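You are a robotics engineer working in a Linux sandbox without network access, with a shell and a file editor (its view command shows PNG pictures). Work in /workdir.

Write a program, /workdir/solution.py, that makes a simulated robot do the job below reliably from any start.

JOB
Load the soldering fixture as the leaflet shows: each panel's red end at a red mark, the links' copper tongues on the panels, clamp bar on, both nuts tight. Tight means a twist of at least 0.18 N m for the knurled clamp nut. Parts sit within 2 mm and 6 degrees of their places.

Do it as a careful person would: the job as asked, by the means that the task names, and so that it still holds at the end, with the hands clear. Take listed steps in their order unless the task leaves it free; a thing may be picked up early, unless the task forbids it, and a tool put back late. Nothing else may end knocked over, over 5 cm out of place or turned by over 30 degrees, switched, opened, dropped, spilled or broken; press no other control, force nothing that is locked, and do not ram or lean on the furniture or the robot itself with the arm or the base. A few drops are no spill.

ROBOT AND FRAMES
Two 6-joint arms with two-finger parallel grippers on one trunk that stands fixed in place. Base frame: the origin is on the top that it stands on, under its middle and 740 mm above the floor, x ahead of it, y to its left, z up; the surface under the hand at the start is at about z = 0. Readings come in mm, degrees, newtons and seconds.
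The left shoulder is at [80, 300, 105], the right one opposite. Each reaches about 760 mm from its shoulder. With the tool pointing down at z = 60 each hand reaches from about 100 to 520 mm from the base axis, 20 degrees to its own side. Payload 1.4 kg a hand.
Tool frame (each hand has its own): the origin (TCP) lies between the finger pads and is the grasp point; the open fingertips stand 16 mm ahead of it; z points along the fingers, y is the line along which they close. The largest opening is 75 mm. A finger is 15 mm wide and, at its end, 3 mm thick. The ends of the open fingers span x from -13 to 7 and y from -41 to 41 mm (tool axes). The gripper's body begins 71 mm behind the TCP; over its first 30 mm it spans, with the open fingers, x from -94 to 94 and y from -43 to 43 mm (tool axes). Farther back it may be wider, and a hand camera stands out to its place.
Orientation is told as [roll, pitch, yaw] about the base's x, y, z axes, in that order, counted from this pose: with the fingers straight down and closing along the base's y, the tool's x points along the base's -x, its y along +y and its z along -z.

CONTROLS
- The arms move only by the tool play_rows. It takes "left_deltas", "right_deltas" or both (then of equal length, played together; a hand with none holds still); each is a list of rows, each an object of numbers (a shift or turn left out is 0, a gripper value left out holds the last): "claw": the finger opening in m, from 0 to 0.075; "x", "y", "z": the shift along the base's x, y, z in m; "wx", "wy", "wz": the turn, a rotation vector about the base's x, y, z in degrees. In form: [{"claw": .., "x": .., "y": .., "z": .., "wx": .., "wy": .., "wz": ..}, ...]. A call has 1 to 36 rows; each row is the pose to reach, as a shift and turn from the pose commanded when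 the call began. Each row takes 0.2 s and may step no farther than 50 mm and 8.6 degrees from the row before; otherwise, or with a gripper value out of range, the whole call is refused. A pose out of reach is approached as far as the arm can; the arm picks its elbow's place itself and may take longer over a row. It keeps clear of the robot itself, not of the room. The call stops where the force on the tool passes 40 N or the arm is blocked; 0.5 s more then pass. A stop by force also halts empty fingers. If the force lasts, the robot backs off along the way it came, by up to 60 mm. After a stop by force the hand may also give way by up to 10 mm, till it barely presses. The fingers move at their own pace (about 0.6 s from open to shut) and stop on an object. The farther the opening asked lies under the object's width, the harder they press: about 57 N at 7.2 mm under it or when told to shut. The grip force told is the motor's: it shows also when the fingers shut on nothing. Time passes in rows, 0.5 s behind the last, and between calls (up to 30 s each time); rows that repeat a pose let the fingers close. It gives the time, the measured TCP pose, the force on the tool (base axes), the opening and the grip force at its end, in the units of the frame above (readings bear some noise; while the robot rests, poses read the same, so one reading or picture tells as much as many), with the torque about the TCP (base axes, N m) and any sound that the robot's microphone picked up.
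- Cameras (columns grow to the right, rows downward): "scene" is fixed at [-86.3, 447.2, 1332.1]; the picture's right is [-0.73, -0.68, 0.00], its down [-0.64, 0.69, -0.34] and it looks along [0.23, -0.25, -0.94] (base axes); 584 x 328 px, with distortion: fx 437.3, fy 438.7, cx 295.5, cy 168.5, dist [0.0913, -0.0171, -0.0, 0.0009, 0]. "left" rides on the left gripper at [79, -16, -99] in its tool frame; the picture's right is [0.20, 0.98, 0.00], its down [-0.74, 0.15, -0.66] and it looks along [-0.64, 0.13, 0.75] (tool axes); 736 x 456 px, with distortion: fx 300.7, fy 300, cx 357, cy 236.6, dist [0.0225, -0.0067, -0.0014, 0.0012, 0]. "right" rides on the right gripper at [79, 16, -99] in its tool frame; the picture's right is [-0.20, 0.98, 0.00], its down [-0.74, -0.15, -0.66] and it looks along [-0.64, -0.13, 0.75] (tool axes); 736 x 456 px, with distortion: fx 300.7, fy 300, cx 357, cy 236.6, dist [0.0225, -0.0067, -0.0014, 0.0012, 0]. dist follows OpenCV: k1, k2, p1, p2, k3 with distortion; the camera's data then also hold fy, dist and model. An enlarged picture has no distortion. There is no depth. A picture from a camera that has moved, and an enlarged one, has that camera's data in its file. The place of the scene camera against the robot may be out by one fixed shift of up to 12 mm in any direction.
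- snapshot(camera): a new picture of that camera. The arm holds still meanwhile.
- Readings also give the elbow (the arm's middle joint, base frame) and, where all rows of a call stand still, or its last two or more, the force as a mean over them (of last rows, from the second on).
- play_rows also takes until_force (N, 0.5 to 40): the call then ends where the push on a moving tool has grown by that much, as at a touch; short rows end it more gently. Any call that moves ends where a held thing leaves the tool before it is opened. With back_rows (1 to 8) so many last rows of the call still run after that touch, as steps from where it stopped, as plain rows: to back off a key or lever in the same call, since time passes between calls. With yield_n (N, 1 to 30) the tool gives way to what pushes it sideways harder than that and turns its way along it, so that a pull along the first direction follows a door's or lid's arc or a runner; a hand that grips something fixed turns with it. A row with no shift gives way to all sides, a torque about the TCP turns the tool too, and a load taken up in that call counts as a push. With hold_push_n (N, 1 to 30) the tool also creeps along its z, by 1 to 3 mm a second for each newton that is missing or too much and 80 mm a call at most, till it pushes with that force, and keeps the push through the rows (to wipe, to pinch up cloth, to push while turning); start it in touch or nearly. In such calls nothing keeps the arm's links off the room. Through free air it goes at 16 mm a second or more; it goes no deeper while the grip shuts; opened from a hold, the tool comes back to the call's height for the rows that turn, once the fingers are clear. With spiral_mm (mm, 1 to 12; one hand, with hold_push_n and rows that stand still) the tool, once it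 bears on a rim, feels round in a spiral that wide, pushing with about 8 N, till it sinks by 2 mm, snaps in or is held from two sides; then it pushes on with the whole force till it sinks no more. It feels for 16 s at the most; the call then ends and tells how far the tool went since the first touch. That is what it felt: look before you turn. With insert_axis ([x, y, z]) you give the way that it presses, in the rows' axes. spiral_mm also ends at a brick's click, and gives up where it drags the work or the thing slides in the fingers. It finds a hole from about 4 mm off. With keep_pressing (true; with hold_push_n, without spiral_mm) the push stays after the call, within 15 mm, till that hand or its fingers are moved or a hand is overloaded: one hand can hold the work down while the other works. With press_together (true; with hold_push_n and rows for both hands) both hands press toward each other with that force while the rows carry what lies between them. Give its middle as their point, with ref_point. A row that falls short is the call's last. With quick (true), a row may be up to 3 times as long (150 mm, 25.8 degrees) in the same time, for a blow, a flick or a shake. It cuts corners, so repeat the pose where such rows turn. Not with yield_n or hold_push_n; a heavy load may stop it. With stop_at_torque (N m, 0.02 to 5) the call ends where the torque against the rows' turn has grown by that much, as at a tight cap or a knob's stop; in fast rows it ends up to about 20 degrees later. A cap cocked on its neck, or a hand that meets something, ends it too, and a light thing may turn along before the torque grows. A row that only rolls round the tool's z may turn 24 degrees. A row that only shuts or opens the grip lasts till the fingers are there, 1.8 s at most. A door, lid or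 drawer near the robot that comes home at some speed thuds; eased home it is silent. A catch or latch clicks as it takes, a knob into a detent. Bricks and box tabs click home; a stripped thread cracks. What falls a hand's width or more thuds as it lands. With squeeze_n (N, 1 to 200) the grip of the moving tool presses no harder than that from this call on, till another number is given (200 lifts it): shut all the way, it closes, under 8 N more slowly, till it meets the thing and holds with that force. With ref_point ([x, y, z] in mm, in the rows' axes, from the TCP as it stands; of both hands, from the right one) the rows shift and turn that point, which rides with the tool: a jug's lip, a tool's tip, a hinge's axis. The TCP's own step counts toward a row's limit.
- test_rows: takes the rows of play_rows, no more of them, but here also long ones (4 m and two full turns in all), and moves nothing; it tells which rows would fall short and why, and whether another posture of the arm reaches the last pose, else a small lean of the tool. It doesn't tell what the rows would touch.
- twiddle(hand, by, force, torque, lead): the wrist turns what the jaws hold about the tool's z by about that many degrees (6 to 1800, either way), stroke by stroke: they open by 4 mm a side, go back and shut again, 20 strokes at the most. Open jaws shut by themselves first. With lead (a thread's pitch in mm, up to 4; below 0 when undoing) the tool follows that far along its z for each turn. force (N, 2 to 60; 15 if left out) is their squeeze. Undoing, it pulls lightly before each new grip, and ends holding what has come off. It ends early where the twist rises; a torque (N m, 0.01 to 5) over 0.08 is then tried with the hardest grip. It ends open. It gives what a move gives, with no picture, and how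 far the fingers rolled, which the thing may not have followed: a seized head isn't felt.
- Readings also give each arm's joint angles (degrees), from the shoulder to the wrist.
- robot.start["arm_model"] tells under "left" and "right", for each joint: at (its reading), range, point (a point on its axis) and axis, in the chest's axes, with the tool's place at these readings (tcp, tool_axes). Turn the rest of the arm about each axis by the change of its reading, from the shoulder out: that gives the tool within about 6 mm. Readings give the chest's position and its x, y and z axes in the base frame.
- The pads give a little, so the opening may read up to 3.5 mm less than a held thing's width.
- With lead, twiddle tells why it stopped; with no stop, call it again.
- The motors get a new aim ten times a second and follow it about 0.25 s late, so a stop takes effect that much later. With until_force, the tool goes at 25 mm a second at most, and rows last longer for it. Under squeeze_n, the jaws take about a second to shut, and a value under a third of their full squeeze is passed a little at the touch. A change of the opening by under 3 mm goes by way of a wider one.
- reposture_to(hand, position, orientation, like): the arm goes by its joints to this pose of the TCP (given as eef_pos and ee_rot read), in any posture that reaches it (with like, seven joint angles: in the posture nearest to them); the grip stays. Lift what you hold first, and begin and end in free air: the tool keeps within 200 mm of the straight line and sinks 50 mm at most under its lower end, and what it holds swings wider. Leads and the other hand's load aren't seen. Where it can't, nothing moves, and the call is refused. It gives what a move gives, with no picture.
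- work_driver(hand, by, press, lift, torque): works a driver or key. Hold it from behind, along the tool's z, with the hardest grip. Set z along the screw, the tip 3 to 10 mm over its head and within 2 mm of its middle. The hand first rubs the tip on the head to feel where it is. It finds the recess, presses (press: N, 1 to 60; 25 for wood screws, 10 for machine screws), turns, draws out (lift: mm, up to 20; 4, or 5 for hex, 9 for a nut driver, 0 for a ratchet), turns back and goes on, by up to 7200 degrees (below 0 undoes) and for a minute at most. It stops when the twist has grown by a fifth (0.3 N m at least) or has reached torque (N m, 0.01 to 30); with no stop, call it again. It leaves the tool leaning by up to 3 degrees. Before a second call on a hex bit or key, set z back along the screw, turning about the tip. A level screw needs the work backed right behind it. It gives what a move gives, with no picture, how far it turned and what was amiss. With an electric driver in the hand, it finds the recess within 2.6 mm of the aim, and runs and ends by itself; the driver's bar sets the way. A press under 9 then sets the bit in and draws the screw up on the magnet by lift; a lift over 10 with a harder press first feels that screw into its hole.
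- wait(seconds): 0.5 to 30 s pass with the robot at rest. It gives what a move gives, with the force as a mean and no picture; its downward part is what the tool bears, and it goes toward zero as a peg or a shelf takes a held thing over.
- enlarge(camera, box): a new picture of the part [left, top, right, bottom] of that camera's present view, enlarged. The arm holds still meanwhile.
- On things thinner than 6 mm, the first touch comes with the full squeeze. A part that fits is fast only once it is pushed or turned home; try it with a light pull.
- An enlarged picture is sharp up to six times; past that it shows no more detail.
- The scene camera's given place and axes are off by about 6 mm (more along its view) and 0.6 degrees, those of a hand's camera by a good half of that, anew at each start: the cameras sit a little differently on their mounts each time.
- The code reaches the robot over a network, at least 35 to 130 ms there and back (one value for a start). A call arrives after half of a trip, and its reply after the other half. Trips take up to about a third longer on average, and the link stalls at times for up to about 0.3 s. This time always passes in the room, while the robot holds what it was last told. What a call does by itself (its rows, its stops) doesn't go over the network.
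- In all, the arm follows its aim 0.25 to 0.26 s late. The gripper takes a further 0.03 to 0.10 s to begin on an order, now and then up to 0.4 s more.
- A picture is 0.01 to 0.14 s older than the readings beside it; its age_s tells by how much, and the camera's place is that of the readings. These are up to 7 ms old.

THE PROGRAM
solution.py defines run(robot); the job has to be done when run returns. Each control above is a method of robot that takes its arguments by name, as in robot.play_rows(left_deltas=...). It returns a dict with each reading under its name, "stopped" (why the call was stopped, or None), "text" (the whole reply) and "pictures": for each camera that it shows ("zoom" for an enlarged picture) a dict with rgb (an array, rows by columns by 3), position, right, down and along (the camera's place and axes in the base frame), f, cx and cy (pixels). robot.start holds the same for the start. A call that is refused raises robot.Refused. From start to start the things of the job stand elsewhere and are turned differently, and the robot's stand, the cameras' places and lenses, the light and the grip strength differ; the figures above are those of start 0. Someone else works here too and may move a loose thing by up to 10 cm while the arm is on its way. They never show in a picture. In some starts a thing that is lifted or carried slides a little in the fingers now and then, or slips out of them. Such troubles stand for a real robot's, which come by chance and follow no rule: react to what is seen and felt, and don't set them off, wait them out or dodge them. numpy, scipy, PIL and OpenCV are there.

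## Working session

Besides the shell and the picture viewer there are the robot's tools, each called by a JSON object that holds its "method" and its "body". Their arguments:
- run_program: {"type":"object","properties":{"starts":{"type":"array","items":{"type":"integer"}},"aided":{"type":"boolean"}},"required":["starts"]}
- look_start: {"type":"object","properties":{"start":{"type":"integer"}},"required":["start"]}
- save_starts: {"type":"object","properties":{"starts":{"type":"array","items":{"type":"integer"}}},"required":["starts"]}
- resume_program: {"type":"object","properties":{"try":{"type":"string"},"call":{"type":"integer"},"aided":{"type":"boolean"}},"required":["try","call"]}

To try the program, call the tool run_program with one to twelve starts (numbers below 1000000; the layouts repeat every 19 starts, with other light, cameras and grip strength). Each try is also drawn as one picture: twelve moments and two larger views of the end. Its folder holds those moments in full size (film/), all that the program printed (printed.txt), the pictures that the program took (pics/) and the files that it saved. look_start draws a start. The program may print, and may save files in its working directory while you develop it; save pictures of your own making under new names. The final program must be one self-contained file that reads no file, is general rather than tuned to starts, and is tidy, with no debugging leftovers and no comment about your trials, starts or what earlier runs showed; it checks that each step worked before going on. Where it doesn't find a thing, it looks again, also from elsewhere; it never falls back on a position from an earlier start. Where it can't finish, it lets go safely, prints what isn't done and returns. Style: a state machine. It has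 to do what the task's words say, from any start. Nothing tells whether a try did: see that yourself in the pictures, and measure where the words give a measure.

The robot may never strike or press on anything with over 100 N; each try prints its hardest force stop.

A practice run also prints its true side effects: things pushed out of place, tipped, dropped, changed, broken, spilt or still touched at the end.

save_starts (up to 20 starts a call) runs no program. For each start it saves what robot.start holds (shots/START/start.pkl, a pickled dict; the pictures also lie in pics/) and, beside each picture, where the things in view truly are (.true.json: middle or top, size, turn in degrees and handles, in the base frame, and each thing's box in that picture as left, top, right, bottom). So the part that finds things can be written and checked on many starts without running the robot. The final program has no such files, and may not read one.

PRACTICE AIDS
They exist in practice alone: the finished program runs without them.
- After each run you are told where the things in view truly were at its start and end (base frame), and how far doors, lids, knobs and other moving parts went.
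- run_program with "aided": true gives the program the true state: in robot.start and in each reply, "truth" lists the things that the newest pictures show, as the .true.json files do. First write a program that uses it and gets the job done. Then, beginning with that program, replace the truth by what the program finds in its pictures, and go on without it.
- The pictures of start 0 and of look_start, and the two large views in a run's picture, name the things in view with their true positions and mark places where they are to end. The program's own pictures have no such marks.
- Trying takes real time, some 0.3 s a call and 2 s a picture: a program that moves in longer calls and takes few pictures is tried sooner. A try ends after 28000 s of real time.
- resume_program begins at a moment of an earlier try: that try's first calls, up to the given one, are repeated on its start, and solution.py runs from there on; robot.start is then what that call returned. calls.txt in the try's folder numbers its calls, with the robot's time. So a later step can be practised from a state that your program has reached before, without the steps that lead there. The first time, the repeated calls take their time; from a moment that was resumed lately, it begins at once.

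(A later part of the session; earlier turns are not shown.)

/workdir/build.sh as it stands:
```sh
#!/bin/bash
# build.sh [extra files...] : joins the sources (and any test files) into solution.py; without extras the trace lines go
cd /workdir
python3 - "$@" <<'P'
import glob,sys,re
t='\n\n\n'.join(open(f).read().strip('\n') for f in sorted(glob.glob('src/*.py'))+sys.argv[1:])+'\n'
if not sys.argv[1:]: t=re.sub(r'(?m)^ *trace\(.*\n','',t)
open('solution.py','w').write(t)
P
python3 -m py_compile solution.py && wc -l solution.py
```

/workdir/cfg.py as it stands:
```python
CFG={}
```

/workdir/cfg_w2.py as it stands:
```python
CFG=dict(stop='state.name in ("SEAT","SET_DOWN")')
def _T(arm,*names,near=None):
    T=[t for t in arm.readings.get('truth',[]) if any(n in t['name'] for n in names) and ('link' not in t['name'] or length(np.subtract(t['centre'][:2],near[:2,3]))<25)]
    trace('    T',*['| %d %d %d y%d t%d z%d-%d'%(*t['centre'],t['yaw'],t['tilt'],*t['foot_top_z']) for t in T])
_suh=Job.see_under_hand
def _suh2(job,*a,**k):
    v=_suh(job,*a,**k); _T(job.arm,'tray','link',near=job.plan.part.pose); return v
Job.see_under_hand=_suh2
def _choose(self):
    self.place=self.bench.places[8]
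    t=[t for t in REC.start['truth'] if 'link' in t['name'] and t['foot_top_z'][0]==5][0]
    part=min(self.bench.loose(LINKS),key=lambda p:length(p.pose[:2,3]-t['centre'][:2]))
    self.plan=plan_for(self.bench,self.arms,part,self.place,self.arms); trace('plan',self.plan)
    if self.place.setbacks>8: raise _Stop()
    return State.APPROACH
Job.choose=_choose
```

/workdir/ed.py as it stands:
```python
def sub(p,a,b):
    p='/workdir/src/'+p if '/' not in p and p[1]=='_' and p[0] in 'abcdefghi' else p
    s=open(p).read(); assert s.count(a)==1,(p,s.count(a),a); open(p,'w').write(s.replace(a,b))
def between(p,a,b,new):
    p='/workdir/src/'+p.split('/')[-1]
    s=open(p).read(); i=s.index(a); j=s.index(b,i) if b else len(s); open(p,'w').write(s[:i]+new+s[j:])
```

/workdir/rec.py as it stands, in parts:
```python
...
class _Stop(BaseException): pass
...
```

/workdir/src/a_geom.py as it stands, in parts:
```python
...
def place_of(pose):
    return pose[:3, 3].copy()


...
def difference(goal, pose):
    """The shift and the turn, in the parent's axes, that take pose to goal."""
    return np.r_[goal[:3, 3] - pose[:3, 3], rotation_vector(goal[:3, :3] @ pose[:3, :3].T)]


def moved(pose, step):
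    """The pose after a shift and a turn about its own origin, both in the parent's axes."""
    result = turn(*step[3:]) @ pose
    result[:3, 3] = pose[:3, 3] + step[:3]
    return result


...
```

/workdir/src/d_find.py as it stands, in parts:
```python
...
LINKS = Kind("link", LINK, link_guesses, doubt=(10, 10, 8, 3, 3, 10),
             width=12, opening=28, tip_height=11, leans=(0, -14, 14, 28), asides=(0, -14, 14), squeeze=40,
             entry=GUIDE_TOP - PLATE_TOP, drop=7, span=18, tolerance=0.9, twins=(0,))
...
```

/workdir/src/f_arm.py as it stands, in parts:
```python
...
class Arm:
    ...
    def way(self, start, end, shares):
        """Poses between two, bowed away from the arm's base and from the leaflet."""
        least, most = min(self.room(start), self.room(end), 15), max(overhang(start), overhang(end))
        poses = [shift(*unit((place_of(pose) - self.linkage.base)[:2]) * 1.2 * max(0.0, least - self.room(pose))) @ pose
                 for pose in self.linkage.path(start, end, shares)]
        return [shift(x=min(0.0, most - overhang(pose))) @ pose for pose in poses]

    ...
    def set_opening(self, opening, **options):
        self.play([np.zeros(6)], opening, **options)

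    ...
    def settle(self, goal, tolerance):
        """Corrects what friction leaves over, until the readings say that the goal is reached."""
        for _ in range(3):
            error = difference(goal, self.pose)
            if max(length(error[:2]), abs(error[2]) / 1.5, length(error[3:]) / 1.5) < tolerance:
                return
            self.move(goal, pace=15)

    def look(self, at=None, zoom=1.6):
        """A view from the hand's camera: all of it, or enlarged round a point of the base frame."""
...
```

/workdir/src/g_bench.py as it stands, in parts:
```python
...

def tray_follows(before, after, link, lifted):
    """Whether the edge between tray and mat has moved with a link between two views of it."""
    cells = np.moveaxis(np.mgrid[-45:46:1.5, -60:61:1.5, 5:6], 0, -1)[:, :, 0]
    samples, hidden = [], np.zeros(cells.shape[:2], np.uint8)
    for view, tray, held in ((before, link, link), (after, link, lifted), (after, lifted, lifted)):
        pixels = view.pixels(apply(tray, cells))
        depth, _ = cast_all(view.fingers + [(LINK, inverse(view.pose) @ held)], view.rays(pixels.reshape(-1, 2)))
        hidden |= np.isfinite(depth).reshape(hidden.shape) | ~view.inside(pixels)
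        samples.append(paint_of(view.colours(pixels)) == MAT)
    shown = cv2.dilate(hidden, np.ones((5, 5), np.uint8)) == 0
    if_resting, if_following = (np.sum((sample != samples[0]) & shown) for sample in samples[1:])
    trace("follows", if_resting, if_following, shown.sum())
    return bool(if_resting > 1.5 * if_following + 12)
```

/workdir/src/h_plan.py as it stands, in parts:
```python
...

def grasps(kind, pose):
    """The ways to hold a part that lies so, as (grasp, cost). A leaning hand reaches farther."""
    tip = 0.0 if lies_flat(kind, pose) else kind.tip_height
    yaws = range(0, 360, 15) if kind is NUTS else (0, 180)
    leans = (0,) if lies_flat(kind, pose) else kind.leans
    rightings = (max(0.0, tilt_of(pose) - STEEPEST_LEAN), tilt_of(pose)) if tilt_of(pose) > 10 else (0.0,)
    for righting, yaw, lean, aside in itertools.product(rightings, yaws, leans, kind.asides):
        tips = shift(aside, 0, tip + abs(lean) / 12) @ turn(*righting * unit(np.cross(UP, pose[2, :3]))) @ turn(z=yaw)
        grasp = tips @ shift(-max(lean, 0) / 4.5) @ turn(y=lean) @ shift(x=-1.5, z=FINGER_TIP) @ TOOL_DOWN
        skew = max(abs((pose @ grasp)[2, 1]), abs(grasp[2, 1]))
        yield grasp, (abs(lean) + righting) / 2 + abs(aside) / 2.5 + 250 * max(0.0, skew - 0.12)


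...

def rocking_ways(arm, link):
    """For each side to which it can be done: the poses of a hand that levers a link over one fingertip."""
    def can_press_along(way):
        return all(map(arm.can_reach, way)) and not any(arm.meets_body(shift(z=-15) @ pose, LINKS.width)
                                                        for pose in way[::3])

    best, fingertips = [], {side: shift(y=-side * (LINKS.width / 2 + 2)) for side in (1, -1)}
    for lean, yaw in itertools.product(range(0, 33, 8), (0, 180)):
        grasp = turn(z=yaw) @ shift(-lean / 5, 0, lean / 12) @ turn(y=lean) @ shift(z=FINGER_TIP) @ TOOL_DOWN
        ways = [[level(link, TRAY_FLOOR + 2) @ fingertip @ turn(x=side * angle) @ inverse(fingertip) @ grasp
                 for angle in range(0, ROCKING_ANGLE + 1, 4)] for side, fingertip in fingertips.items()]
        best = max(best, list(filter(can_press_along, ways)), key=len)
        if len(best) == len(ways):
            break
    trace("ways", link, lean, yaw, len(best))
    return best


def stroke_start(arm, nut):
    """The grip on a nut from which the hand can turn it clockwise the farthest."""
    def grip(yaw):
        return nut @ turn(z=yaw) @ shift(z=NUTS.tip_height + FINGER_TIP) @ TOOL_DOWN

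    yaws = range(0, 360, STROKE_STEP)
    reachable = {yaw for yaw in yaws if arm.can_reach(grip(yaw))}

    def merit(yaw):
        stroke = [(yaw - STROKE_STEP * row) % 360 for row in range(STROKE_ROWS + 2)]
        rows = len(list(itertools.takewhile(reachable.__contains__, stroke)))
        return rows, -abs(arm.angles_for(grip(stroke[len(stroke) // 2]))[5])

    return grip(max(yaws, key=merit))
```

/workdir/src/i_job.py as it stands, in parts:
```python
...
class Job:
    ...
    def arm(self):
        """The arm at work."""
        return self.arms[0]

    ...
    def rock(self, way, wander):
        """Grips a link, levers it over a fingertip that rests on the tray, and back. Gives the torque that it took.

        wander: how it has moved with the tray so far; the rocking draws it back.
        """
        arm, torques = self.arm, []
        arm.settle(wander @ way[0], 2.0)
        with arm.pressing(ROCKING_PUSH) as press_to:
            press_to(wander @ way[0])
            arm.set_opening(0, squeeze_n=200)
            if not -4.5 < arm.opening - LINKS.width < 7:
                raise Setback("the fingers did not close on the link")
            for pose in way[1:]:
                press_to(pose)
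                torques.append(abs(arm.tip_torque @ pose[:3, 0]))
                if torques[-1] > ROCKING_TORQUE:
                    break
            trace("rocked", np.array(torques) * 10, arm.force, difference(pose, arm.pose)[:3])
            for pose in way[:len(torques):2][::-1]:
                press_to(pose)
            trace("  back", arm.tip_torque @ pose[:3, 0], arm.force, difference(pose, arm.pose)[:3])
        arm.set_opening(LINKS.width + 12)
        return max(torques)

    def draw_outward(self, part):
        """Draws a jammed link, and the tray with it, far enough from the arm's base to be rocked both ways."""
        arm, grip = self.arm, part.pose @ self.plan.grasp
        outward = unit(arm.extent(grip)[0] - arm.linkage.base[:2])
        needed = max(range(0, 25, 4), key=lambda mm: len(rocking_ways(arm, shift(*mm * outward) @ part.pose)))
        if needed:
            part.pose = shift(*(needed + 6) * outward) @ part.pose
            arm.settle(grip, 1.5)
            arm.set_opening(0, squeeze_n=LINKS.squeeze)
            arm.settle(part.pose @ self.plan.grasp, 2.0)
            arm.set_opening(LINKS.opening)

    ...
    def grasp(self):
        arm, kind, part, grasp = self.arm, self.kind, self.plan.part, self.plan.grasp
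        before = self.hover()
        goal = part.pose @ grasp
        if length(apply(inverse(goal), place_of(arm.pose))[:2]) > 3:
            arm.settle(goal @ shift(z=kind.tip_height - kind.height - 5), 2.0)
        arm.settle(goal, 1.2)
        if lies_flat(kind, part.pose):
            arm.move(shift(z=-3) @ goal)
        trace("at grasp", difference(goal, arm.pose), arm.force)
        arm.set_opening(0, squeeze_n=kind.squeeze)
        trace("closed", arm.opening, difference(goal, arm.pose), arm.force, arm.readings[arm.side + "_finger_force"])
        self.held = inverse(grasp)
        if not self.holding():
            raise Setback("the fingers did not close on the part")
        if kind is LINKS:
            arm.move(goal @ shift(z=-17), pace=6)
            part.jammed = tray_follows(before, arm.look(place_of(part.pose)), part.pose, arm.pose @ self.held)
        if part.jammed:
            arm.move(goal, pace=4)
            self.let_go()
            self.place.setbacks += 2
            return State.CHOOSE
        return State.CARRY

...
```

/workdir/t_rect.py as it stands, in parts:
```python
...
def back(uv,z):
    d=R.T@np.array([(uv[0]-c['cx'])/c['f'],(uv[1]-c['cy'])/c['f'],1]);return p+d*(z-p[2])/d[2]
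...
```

```bash
cd /workdir && python3 - <<'P'
from ed import *
def old(f,a,b):
    s=open('src_bak_064/'+f).read(); i=s.index(a); return s[i:s.index(b,i)]
between('h_plan.py','def rocking_ways','def stroke_start',old('h_plan.py','def rocking_ways','def stroke_start'))
between('i_job.py','    def draw_outward','    def grasp',old('i_job.py','    def draw_outward','    def grasp'))
sub('src/i_job.py','''        wander: how it has moved with the tray so far; the rocking draws it back.
''','''        wander: how it has moved with the tray so far; it is drawn back before the fingers open.
''')
sub('src/i_job.py','''        arm.set_opening(LINKS.width + 12)
        return max(torques)''','''        arm.settle(moved(arm.pose, difference(way[0], arm.pose) * (1, 1, 0, 0, 0, 1)), 2.0)
        arm.set_opening(LINKS.width + 12)
        return max(torques)''')
sub('src/g_bench.py','''def tray_follows(before, after, link, lifted):
    """Whether the edge between tray and mat has moved with a link between two views of it."""
''','''def tray_follows(before, after, link, lifted, suspected):
    """Whether the edge between tray and mat has moved with a link between two views of it."""
''')
sub('src/g_bench.py','return bool(if_resting > 1.5 * if_following + 12)','return bool(if_resting > (0.4 if suspected else 1.0) * if_following + 12)')
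sub('src/i_job.py','''            part.jammed = tray_follows(before, arm.look(place_of(part.pose)), part.pose, arm.pose @ self.held)
''','''            after = arm.look(place_of(part.pose))
            part.jammed = tray_follows(before, after, part.pose, arm.pose @ self.held, suspected=part.jammed)
''')
P
cat >> cfg_w2.py <<'E'
_rock=Job.rock; NR=[0]
def _rock2(job,*a):
    NR[0]+=1
    if NR[0]>22: raise _Stop()
    return _rock(job,*a)
Job.rock=_rock2
E
./build.sh cfg_w2.py rec.py
```

```text
2235 solution.py
```

{"method": "run_program", "body": {"starts": [5,24,81,100,43,62], "aided": true}}

```text
start 5: the program ran to its end; ended at 277 s after 256 calls; force stops 0; side effects: sf link0 is still touched; picture: runs/067_start5/film.png
truly, at the start (base frame, mm): red-tipped solar panel middle [250.0, 310.0, 17.0], turned -102.0 degrees; red-tipped solar panel middle [232.0, 220.0, 17.0], turned 78.0 degrees; red-tipped solar panel middle [313.0, 297.0, 17.0], turned 78.0 degrees; red-tipped solar panel middle [295.0, 207.0, 17.0], turned -102.0 degrees; red-tipped solar panel middle [367.0, 239.0, 17.0], turned -102.0 degrees; tab link middle [163.0, -348.0, 16.0], turned 13.0 degrees; tab link middle [162.0, -465.0, 11.0], turned 120.0 degrees; tab link middle [246.0, -369.0, 15.0], turned -77.0 degrees; tab link middle [270.0, -472.0, 15.0], turned -77.0 degrees; clamp bar middle [366.0, -56.0, 6.0], turned -83.0 degrees; knurled clamp nut middle [320.0, -307.0, 12.0], turned 164.0 degrees; knurled clamp nut middle [498.0, -381.0, 8.0], turned 45.0 degrees; panel rest middle [304.0, 252.0, 8.0], turned -102.0 degrees; black parts tray middle [260.0, -420.0, 5.0], turned -77.0 degrees; leaflet middle [578.0, -43.0, 133.0], turned -94.0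 degrees
truly, at the end (base frame, mm): red-tipped solar panel middle [250.0, 310.0, 17.0], turned -102.0 degrees; red-tipped solar panel middle [232.0, 220.0, 17.0], turned 78.0 degrees; red-tipped solar panel middle [313.0, 297.0, 17.0], turned 78.0 degrees; red-tipped solar panel middle [295.0, 207.0, 17.0], turned -102.0 degrees; red-tipped solar panel middle [367.0, 239.0, 17.0], turned -102.0 degrees; tab link middle [227.0, -173.0, 44.0], turned 90.0 degrees; tab link middle [162.0, -465.0, 11.0], turned 120.0 degrees; tab link middle [271.0, -368.0, 15.0], turned -70.0 degrees; tab link middle [308.0, -467.0, 15.0], turned -69.0 degrees; clamp bar middle [366.0, -56.0, 6.0], turned -83.0 degrees; knurled clamp nut middle [339.0, -299.0, 12.0], turned 170.0 degrees; knurled clamp nut middle [498.0, -381.0, 8.0], turned 45.0 degrees; black parts tray middle [290.0, -418.0, 5.0], turned -71.0 degrees; panel rest middle [304.0, 252.0, 8.0], turned -102.0 degrees; leaflet middle [578.0, -43.0, 133.0], turned -94.0 degrees
real s 578 cpu 16 calls 256

start 24: the program ran to its end; ended at 236 s after 214 calls; force stops 0; side effects: sf link0 is still touched; picture: runs/067_start24/film.png
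truly, at the start (base frame, mm): red-tipped solar panel middle [250.0, 310.0, 17.0], turned -102.0 degrees; red-tipped solar panel middle [232.0, 220.0, 17.0], turned 78.0 degrees; red-tipped solar panel middle [313.0, 297.0, 17.0], turned 78.0 degrees; red-tipped solar panel middle [295.0, 207.0, 17.0], turned -102.0 degrees; red-tipped solar panel middle [367.0, 239.0, 17.0], turned -102.0 degrees; tab link middle [163.0, -348.0, 16.0], turned 13.0 degrees; tab link middle [162.0, -465.0, 11.0], turned 120.0 degrees; tab link middle [246.0, -369.0, 15.0], turned -77.0 degrees; tab link middle [270.0, -472.0, 15.0], turned -77.0 degrees; clamp bar middle [366.0, -56.0, 6.0], turned -83.0 degrees; knurled clamp nut middle [320.0, -307.0, 12.0], turned 164.0 degrees; knurled clamp nut middle [498.0, -381.0, 8.0], turned 45.0 degrees; panel rest middle [304.0, 252.0, 8.0], turned -102.0 degrees; black parts tray middle [260.0, -420.0, 5.0], turned -77.0 degrees; leaflet middle [578.0, -43.0, 133.0], turned -94.0 degrees
truly, at the end (base frame, mm): red-tipped solar panel middle [250.0, 310.0, 17.0], turned -102.0 degrees; red-tipped solar panel middle [232.0, 220.0, 17.0], turned 78.0 degrees; red-tipped solar panel middle [313.0, 297.0, 17.0], turned 78.0 degrees; red-tipped solar panel middle [295.0, 207.0, 17.0], turned -102.0 degrees; red-tipped solar panel middle [367.0, 239.0, 17.0], turned -102.0 degrees; tab link middle [228.0, -174.0, 45.0], turned 90.0 degrees; tab link middle [163.0, -464.0, 11.0], turned 123.0 degrees; tab link middle [272.0, -365.0, 15.0], turned -72.0 degrees; tab link middle [305.0, -464.0, 15.0], turned -71.0 degrees; clamp bar middle [366.0, -56.0, 6.0], turned -83.0 degrees; knurled clamp nut middle [342.0, -300.0, 12.0], turned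 168.0 degrees; knurled clamp nut middle [498.0, -381.0, 8.0], turned 45.0 degrees; black parts tray middle [290.0, -415.0, 5.0], turned -73.0 degrees; panel rest middle [304.0, 252.0, 8.0], turned -102.0 degrees; leaflet middle [578.0, -43.0, 133.0], turned -94.0 degrees
real s 467 cpu 17 calls 214

start 81: the program ran to its end; ended at 250 s after 239 calls; force stops 0; side effects: sf link0 is still touched; picture: runs/067_start81/film.png
truly, at the start (base frame, mm): red-tipped solar panel middle [250.0, 310.0, 17.0], turned -102.0 degrees; red-tipped solar panel middle [232.0, 220.0, 17.0], turned 78.0 degrees; red-tipped solar panel middle [313.0, 297.0, 17.0], turned 78.0 degrees; red-tipped solar panel middle [295.0, 207.0, 17.0], turned -102.0 degrees; red-tipped solar panel middle [367.0, 239.0, 17.0], turned -102.0 degrees; tab link middle [163.0, -348.0, 16.0], turned 13.0 degrees; tab link middle [162.0, -465.0, 11.0], turned 120.0 degrees; tab link middle [246.0, -369.0, 15.0], turned -77.0 degrees; clamp bar middle [366.0, -56.0, 6.0], turned -83.0 degrees; knurled clamp nut middle [320.0, -307.0, 12.0], turned 164.0 degrees; knurled clamp nut middle [498.0, -381.0, 8.0], turned 45.0 degrees; panel rest middle [304.0, 252.0, 8.0], turned -102.0 degrees; black parts tray middle [260.0, -420.0, 5.0], turned -77.0 degrees; leaflet middle [578.0, -43.0, 133.0], turned -94.0 degrees
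truly, at the end (base frame, mm): red-tipped solar panel middle [250.0, 310.0, 17.0], turned -102.0 degrees; red-tipped solar panel middle [232.0, 220.0, 17.0], turned 78.0 degrees; red-tipped solar panel middle [313.0, 297.0, 17.0], turned 78.0 degrees; red-tipped solar panel middle [295.0, 207.0, 17.0], turned -102.0 degrees; red-tipped solar panel middle [367.0, 239.0, 17.0], turned -102.0 degrees; tab link middle [229.0, -174.0, 45.0], turned 90.0 degrees; tab link middle [163.0, -464.0, 11.0], turned 123.0 degrees; tab link middle [263.0, -370.0, 12.0], turned -69.0 degrees; tab link middle [306.0, -464.0, 15.0], turned -70.0 degrees; clamp bar middle [366.0, -56.0, 6.0], turned -83.0 degrees; knurled clamp nut middle [341.0, -298.0, 12.0], turned 168.0 degrees; knurled clamp nut middle [498.0, -381.0, 8.0], turned 45.0 degrees; black parts tray middle [290.0, -416.0, 5.0], turned -72.0 degrees; panel rest middle [304.0, 252.0, 8.0], turned -102.0 degrees; leaflet middle [578.0, -43.0, 133.0], turned -94.0 degrees
real s 495 cpu 16 calls 239

start 100: the program ran to its end; ended at 260 s after 250 calls; force stops 0; side effects: sf link0 is still touched; picture: runs/067_start100/film.png
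truly, at the start (base frame, mm): red-tipped solar panel middle [250.0, 310.0, 17.0], turned -102.0 degrees; red-tipped solar panel middle [232.0, 220.0, 17.0], turned 78.0 degrees; red-tipped solar panel middle [313.0, 297.0, 17.0], turned 78.0 degrees; red-tipped solar panel middle [295.0, 207.0, 17.0], turned -102.0 degrees; red-tipped solar panel middle [367.0, 239.0, 17.0], turned -102.0 degrees; tab link middle [163.0, -348.0, 16.0], turned 13.0 degrees; tab link middle [162.0, -465.0, 11.0], turned 120.0 degrees; tab link middle [246.0, -369.0, 15.0], turned -77.0 degrees; tab link middle [270.0, -472.0, 15.0], turned -77.0 degrees; clamp bar middle [366.0, -56.0, 6.0], turned -83.0 degrees; knurled clamp nut middle [320.0, -307.0, 12.0], turned 164.0 degrees; knurled clamp nut middle [498.0, -381.0, 8.0], turned 45.0 degrees; panel rest middle [304.0, 252.0, 8.0], turned -102.0 degrees; black parts tray middle [260.0, -420.0, 5.0], turned -77.0 degrees; leaflet middle [578.0, -43.0, 133.0], turned -94.0 degrees
truly, at the end (base frame, mm): red-tipped solar panel middle [250.0, 310.0, 17.0], turned -102.0 degrees; red-tipped solar panel middle [232.0, 220.0, 17.0], turned 78.0 degrees; red-tipped solar panel middle [313.0, 297.0, 17.0], turned 78.0 degrees; red-tipped solar panel middle [295.0, 207.0, 17.0], turned -102.0 degrees; red-tipped solar panel middle [367.0, 239.0, 17.0], turned -102.0 degrees; tab link middle [229.0, -174.0, 47.0], turned 89.0 degrees; tab link middle [163.0, -464.0, 11.0], turned 123.0 degrees; tab link middle [271.0, -365.0, 15.0], turned -72.0 degrees; tab link middle [304.0, -465.0, 15.0], turned -71.0 degrees; clamp bar middle [366.0, -56.0, 6.0], turned -83.0 degrees; knurled clamp nut middle [340.0, -298.0, 12.0], turned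 169.0 degrees; knurled clamp nut middle [498.0, -381.0, 8.0], turned 45.0 degrees; black parts tray middle [289.0, -416.0, 5.0], turned -73.0 degrees; panel rest middle [304.0, 252.0, 8.0], turned -102.0 degrees; leaflet middle [578.0, -43.0, 133.0], turned -94.0 degrees
real s 534 cpu 17 calls 250

start 43: the program ran to its end; ended at 225 s after 208 calls; force stops 0; side effects: sf link0 is still touched; picture: runs/067_start43/film.png
truly, at the start (base frame, mm): red-tipped solar panel middle [250.0, 310.0, 17.0], turned -102.0 degrees; red-tipped solar panel middle [232.0, 220.0, 17.0], turned 78.0 degrees; red-tipped solar panel middle [313.0, 297.0, 17.0], turned 78.0 degrees; red-tipped solar panel middle [295.0, 207.0, 17.0], turned -102.0 degrees; red-tipped solar panel middle [367.0, 239.0, 17.0], turned -102.0 degrees; tab link middle [163.0, -348.0, 16.0], turned 13.0 degrees; tab link middle [162.0, -465.0, 11.0], turned 120.0 degrees; tab link middle [246.0, -369.0, 15.0], turned -77.0 degrees; tab link middle [270.0, -472.0, 15.0], turned -77.0 degrees; clamp bar middle [366.0, -56.0, 6.0], turned -83.0 degrees; knurled clamp nut middle [320.0, -307.0, 12.0], turned 164.0 degrees; knurled clamp nut middle [498.0, -381.0, 8.0], turned 45.0 degrees; panel rest middle [304.0, 252.0, 8.0], turned -102.0 degrees; black parts tray middle [260.0, -420.0, 5.0], turned -77.0 degrees; leaflet middle [578.0, -43.0, 133.0], turned -94.0 degrees
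truly, at the end (base frame, mm): red-tipped solar panel middle [250.0, 310.0, 17.0], turned -102.0 degrees; red-tipped solar panel middle [232.0, 220.0, 17.0], turned 78.0 degrees; red-tipped solar panel middle [313.0, 297.0, 17.0], turned 78.0 degrees; red-tipped solar panel middle [295.0, 207.0, 17.0], turned -102.0 degrees; red-tipped solar panel middle [367.0, 239.0, 17.0], turned -102.0 degrees; tab link middle [229.0, -174.0, 46.0], turned 90.0 degrees; tab link middle [163.0, -465.0, 11.0], turned 122.0 degrees; tab link middle [272.0, -364.0, 15.0], turned -73.0 degrees; tab link middle [304.0, -464.0, 15.0], turned -72.0 degrees; clamp bar middle [366.0, -56.0, 6.0], turned -83.0 degrees; knurled clamp nut middle [343.0, -298.0, 12.0], turned 167.0 degrees; knurled clamp nut middle [498.0, -381.0, 8.0], turned 45.0 degrees; black parts tray middle [289.0, -415.0, 5.0], turned -74.0 degrees; panel rest middle [304.0, 252.0, 8.0], turned -102.0 degrees; leaflet middle [578.0, -43.0, 133.0], turned -94.0 degrees
real s 414 cpu 16 calls 208

start 62: the program ran to its end; ended at 280 s after 263 calls; force stops 0; side effects: sf link0 is still touched; picture: runs/067_start62/film.png
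truly, at the start (base frame, mm): red-tipped solar panel middle [250.0, 310.0, 17.0], turned -102.0 degrees; red-tipped solar panel middle [232.0, 220.0, 17.0], turned 78.0 degrees; red-tipped solar panel middle [313.0, 297.0, 17.0], turned 78.0 degrees; red-tipped solar panel middle [295.0, 207.0, 17.0], turned -102.0 degrees; red-tipped solar panel middle [367.0, 239.0, 17.0], turned -102.0 degrees; tab link middle [163.0, -348.0, 16.0], turned 13.0 degrees; tab link middle [162.0, -465.0, 11.0], turned 120.0 degrees; tab link middle [246.0, -369.0, 15.0], turned -77.0 degrees; tab link middle [270.0, -472.0, 15.0], turned -77.0 degrees; clamp bar middle [366.0, -56.0, 6.0], turned -83.0 degrees; knurled clamp nut middle [320.0, -307.0, 12.0], turned 164.0 degrees; knurled clamp nut middle [498.0, -381.0, 8.0], turned 45.0 degrees; panel rest middle [304.0, 252.0, 8.0], turned -102.0 degrees; black parts tray middle [260.0, -420.0, 5.0], turned -77.0 degrees; leaflet middle [578.0, -43.0, 133.0], turned -94.0 degrees
truly, at the end (base frame, mm): red-tipped solar panel middle [250.0, 310.0, 17.0], turned -102.0 degrees; red-tipped solar panel middle [232.0, 220.0, 17.0], turned 78.0 degrees; red-tipped solar panel middle [313.0, 297.0, 17.0], turned 78.0 degrees; red-tipped solar panel middle [295.0, 207.0, 17.0], turned -102.0 degrees; red-tipped solar panel middle [367.0, 239.0, 17.0], turned -102.0 degrees; tab link middle [228.0, -175.0, 46.0], turned 90.0 degrees; tab link middle [163.0, -464.0, 11.0], turned 123.0 degrees; tab link middle [270.0, -365.0, 15.0], turned -72.0 degrees; tab link middle [301.0, -466.0, 15.0], turned -72.0 degrees; clamp bar middle [366.0, -56.0, 6.0], turned -83.0 degrees; knurled clamp nut middle [341.0, -301.0, 12.0], turned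 166.0 degrees; knurled clamp nut middle [498.0, -381.0, 8.0], turned 45.0 degrees; black parts tray middle [289.0, -415.0, 5.0], turned -73.0 degrees; panel rest middle [304.0, 252.0, 8.0], turned -102.0 degrees; leaflet middle [578.0, -43.0, 133.0], turned -94.0 degrees
real s 593 cpu 16 calls 263
```

```bash
cd /workdir && for d in runs/067*; do echo $d $(grep -c rocked $d/trace.txt) reach $(grep -c " reach" $d/trace.txt) $(grep follows $d/trace.txt | cut -d' ' -f3,4 | tr '\n' ';'); done; rm -rf src_bak_067; cp -r src src_bak_067; ./build.sh cfg.py rec.py
```

```text
runs/067_start100 10 reach 5 267 53;12 187;
runs/067_start24 8 reach 3 187 7;6 167;
runs/067_start43 8 reach 2 175 18;4 171;
runs/067_start5 10 reach 4 264 49;3 220;
runs/067_start62 11 reach 6 248 31;7 173;
runs/067_start81 10 reach 4 250 44;3 180;
2214 solution.py
```

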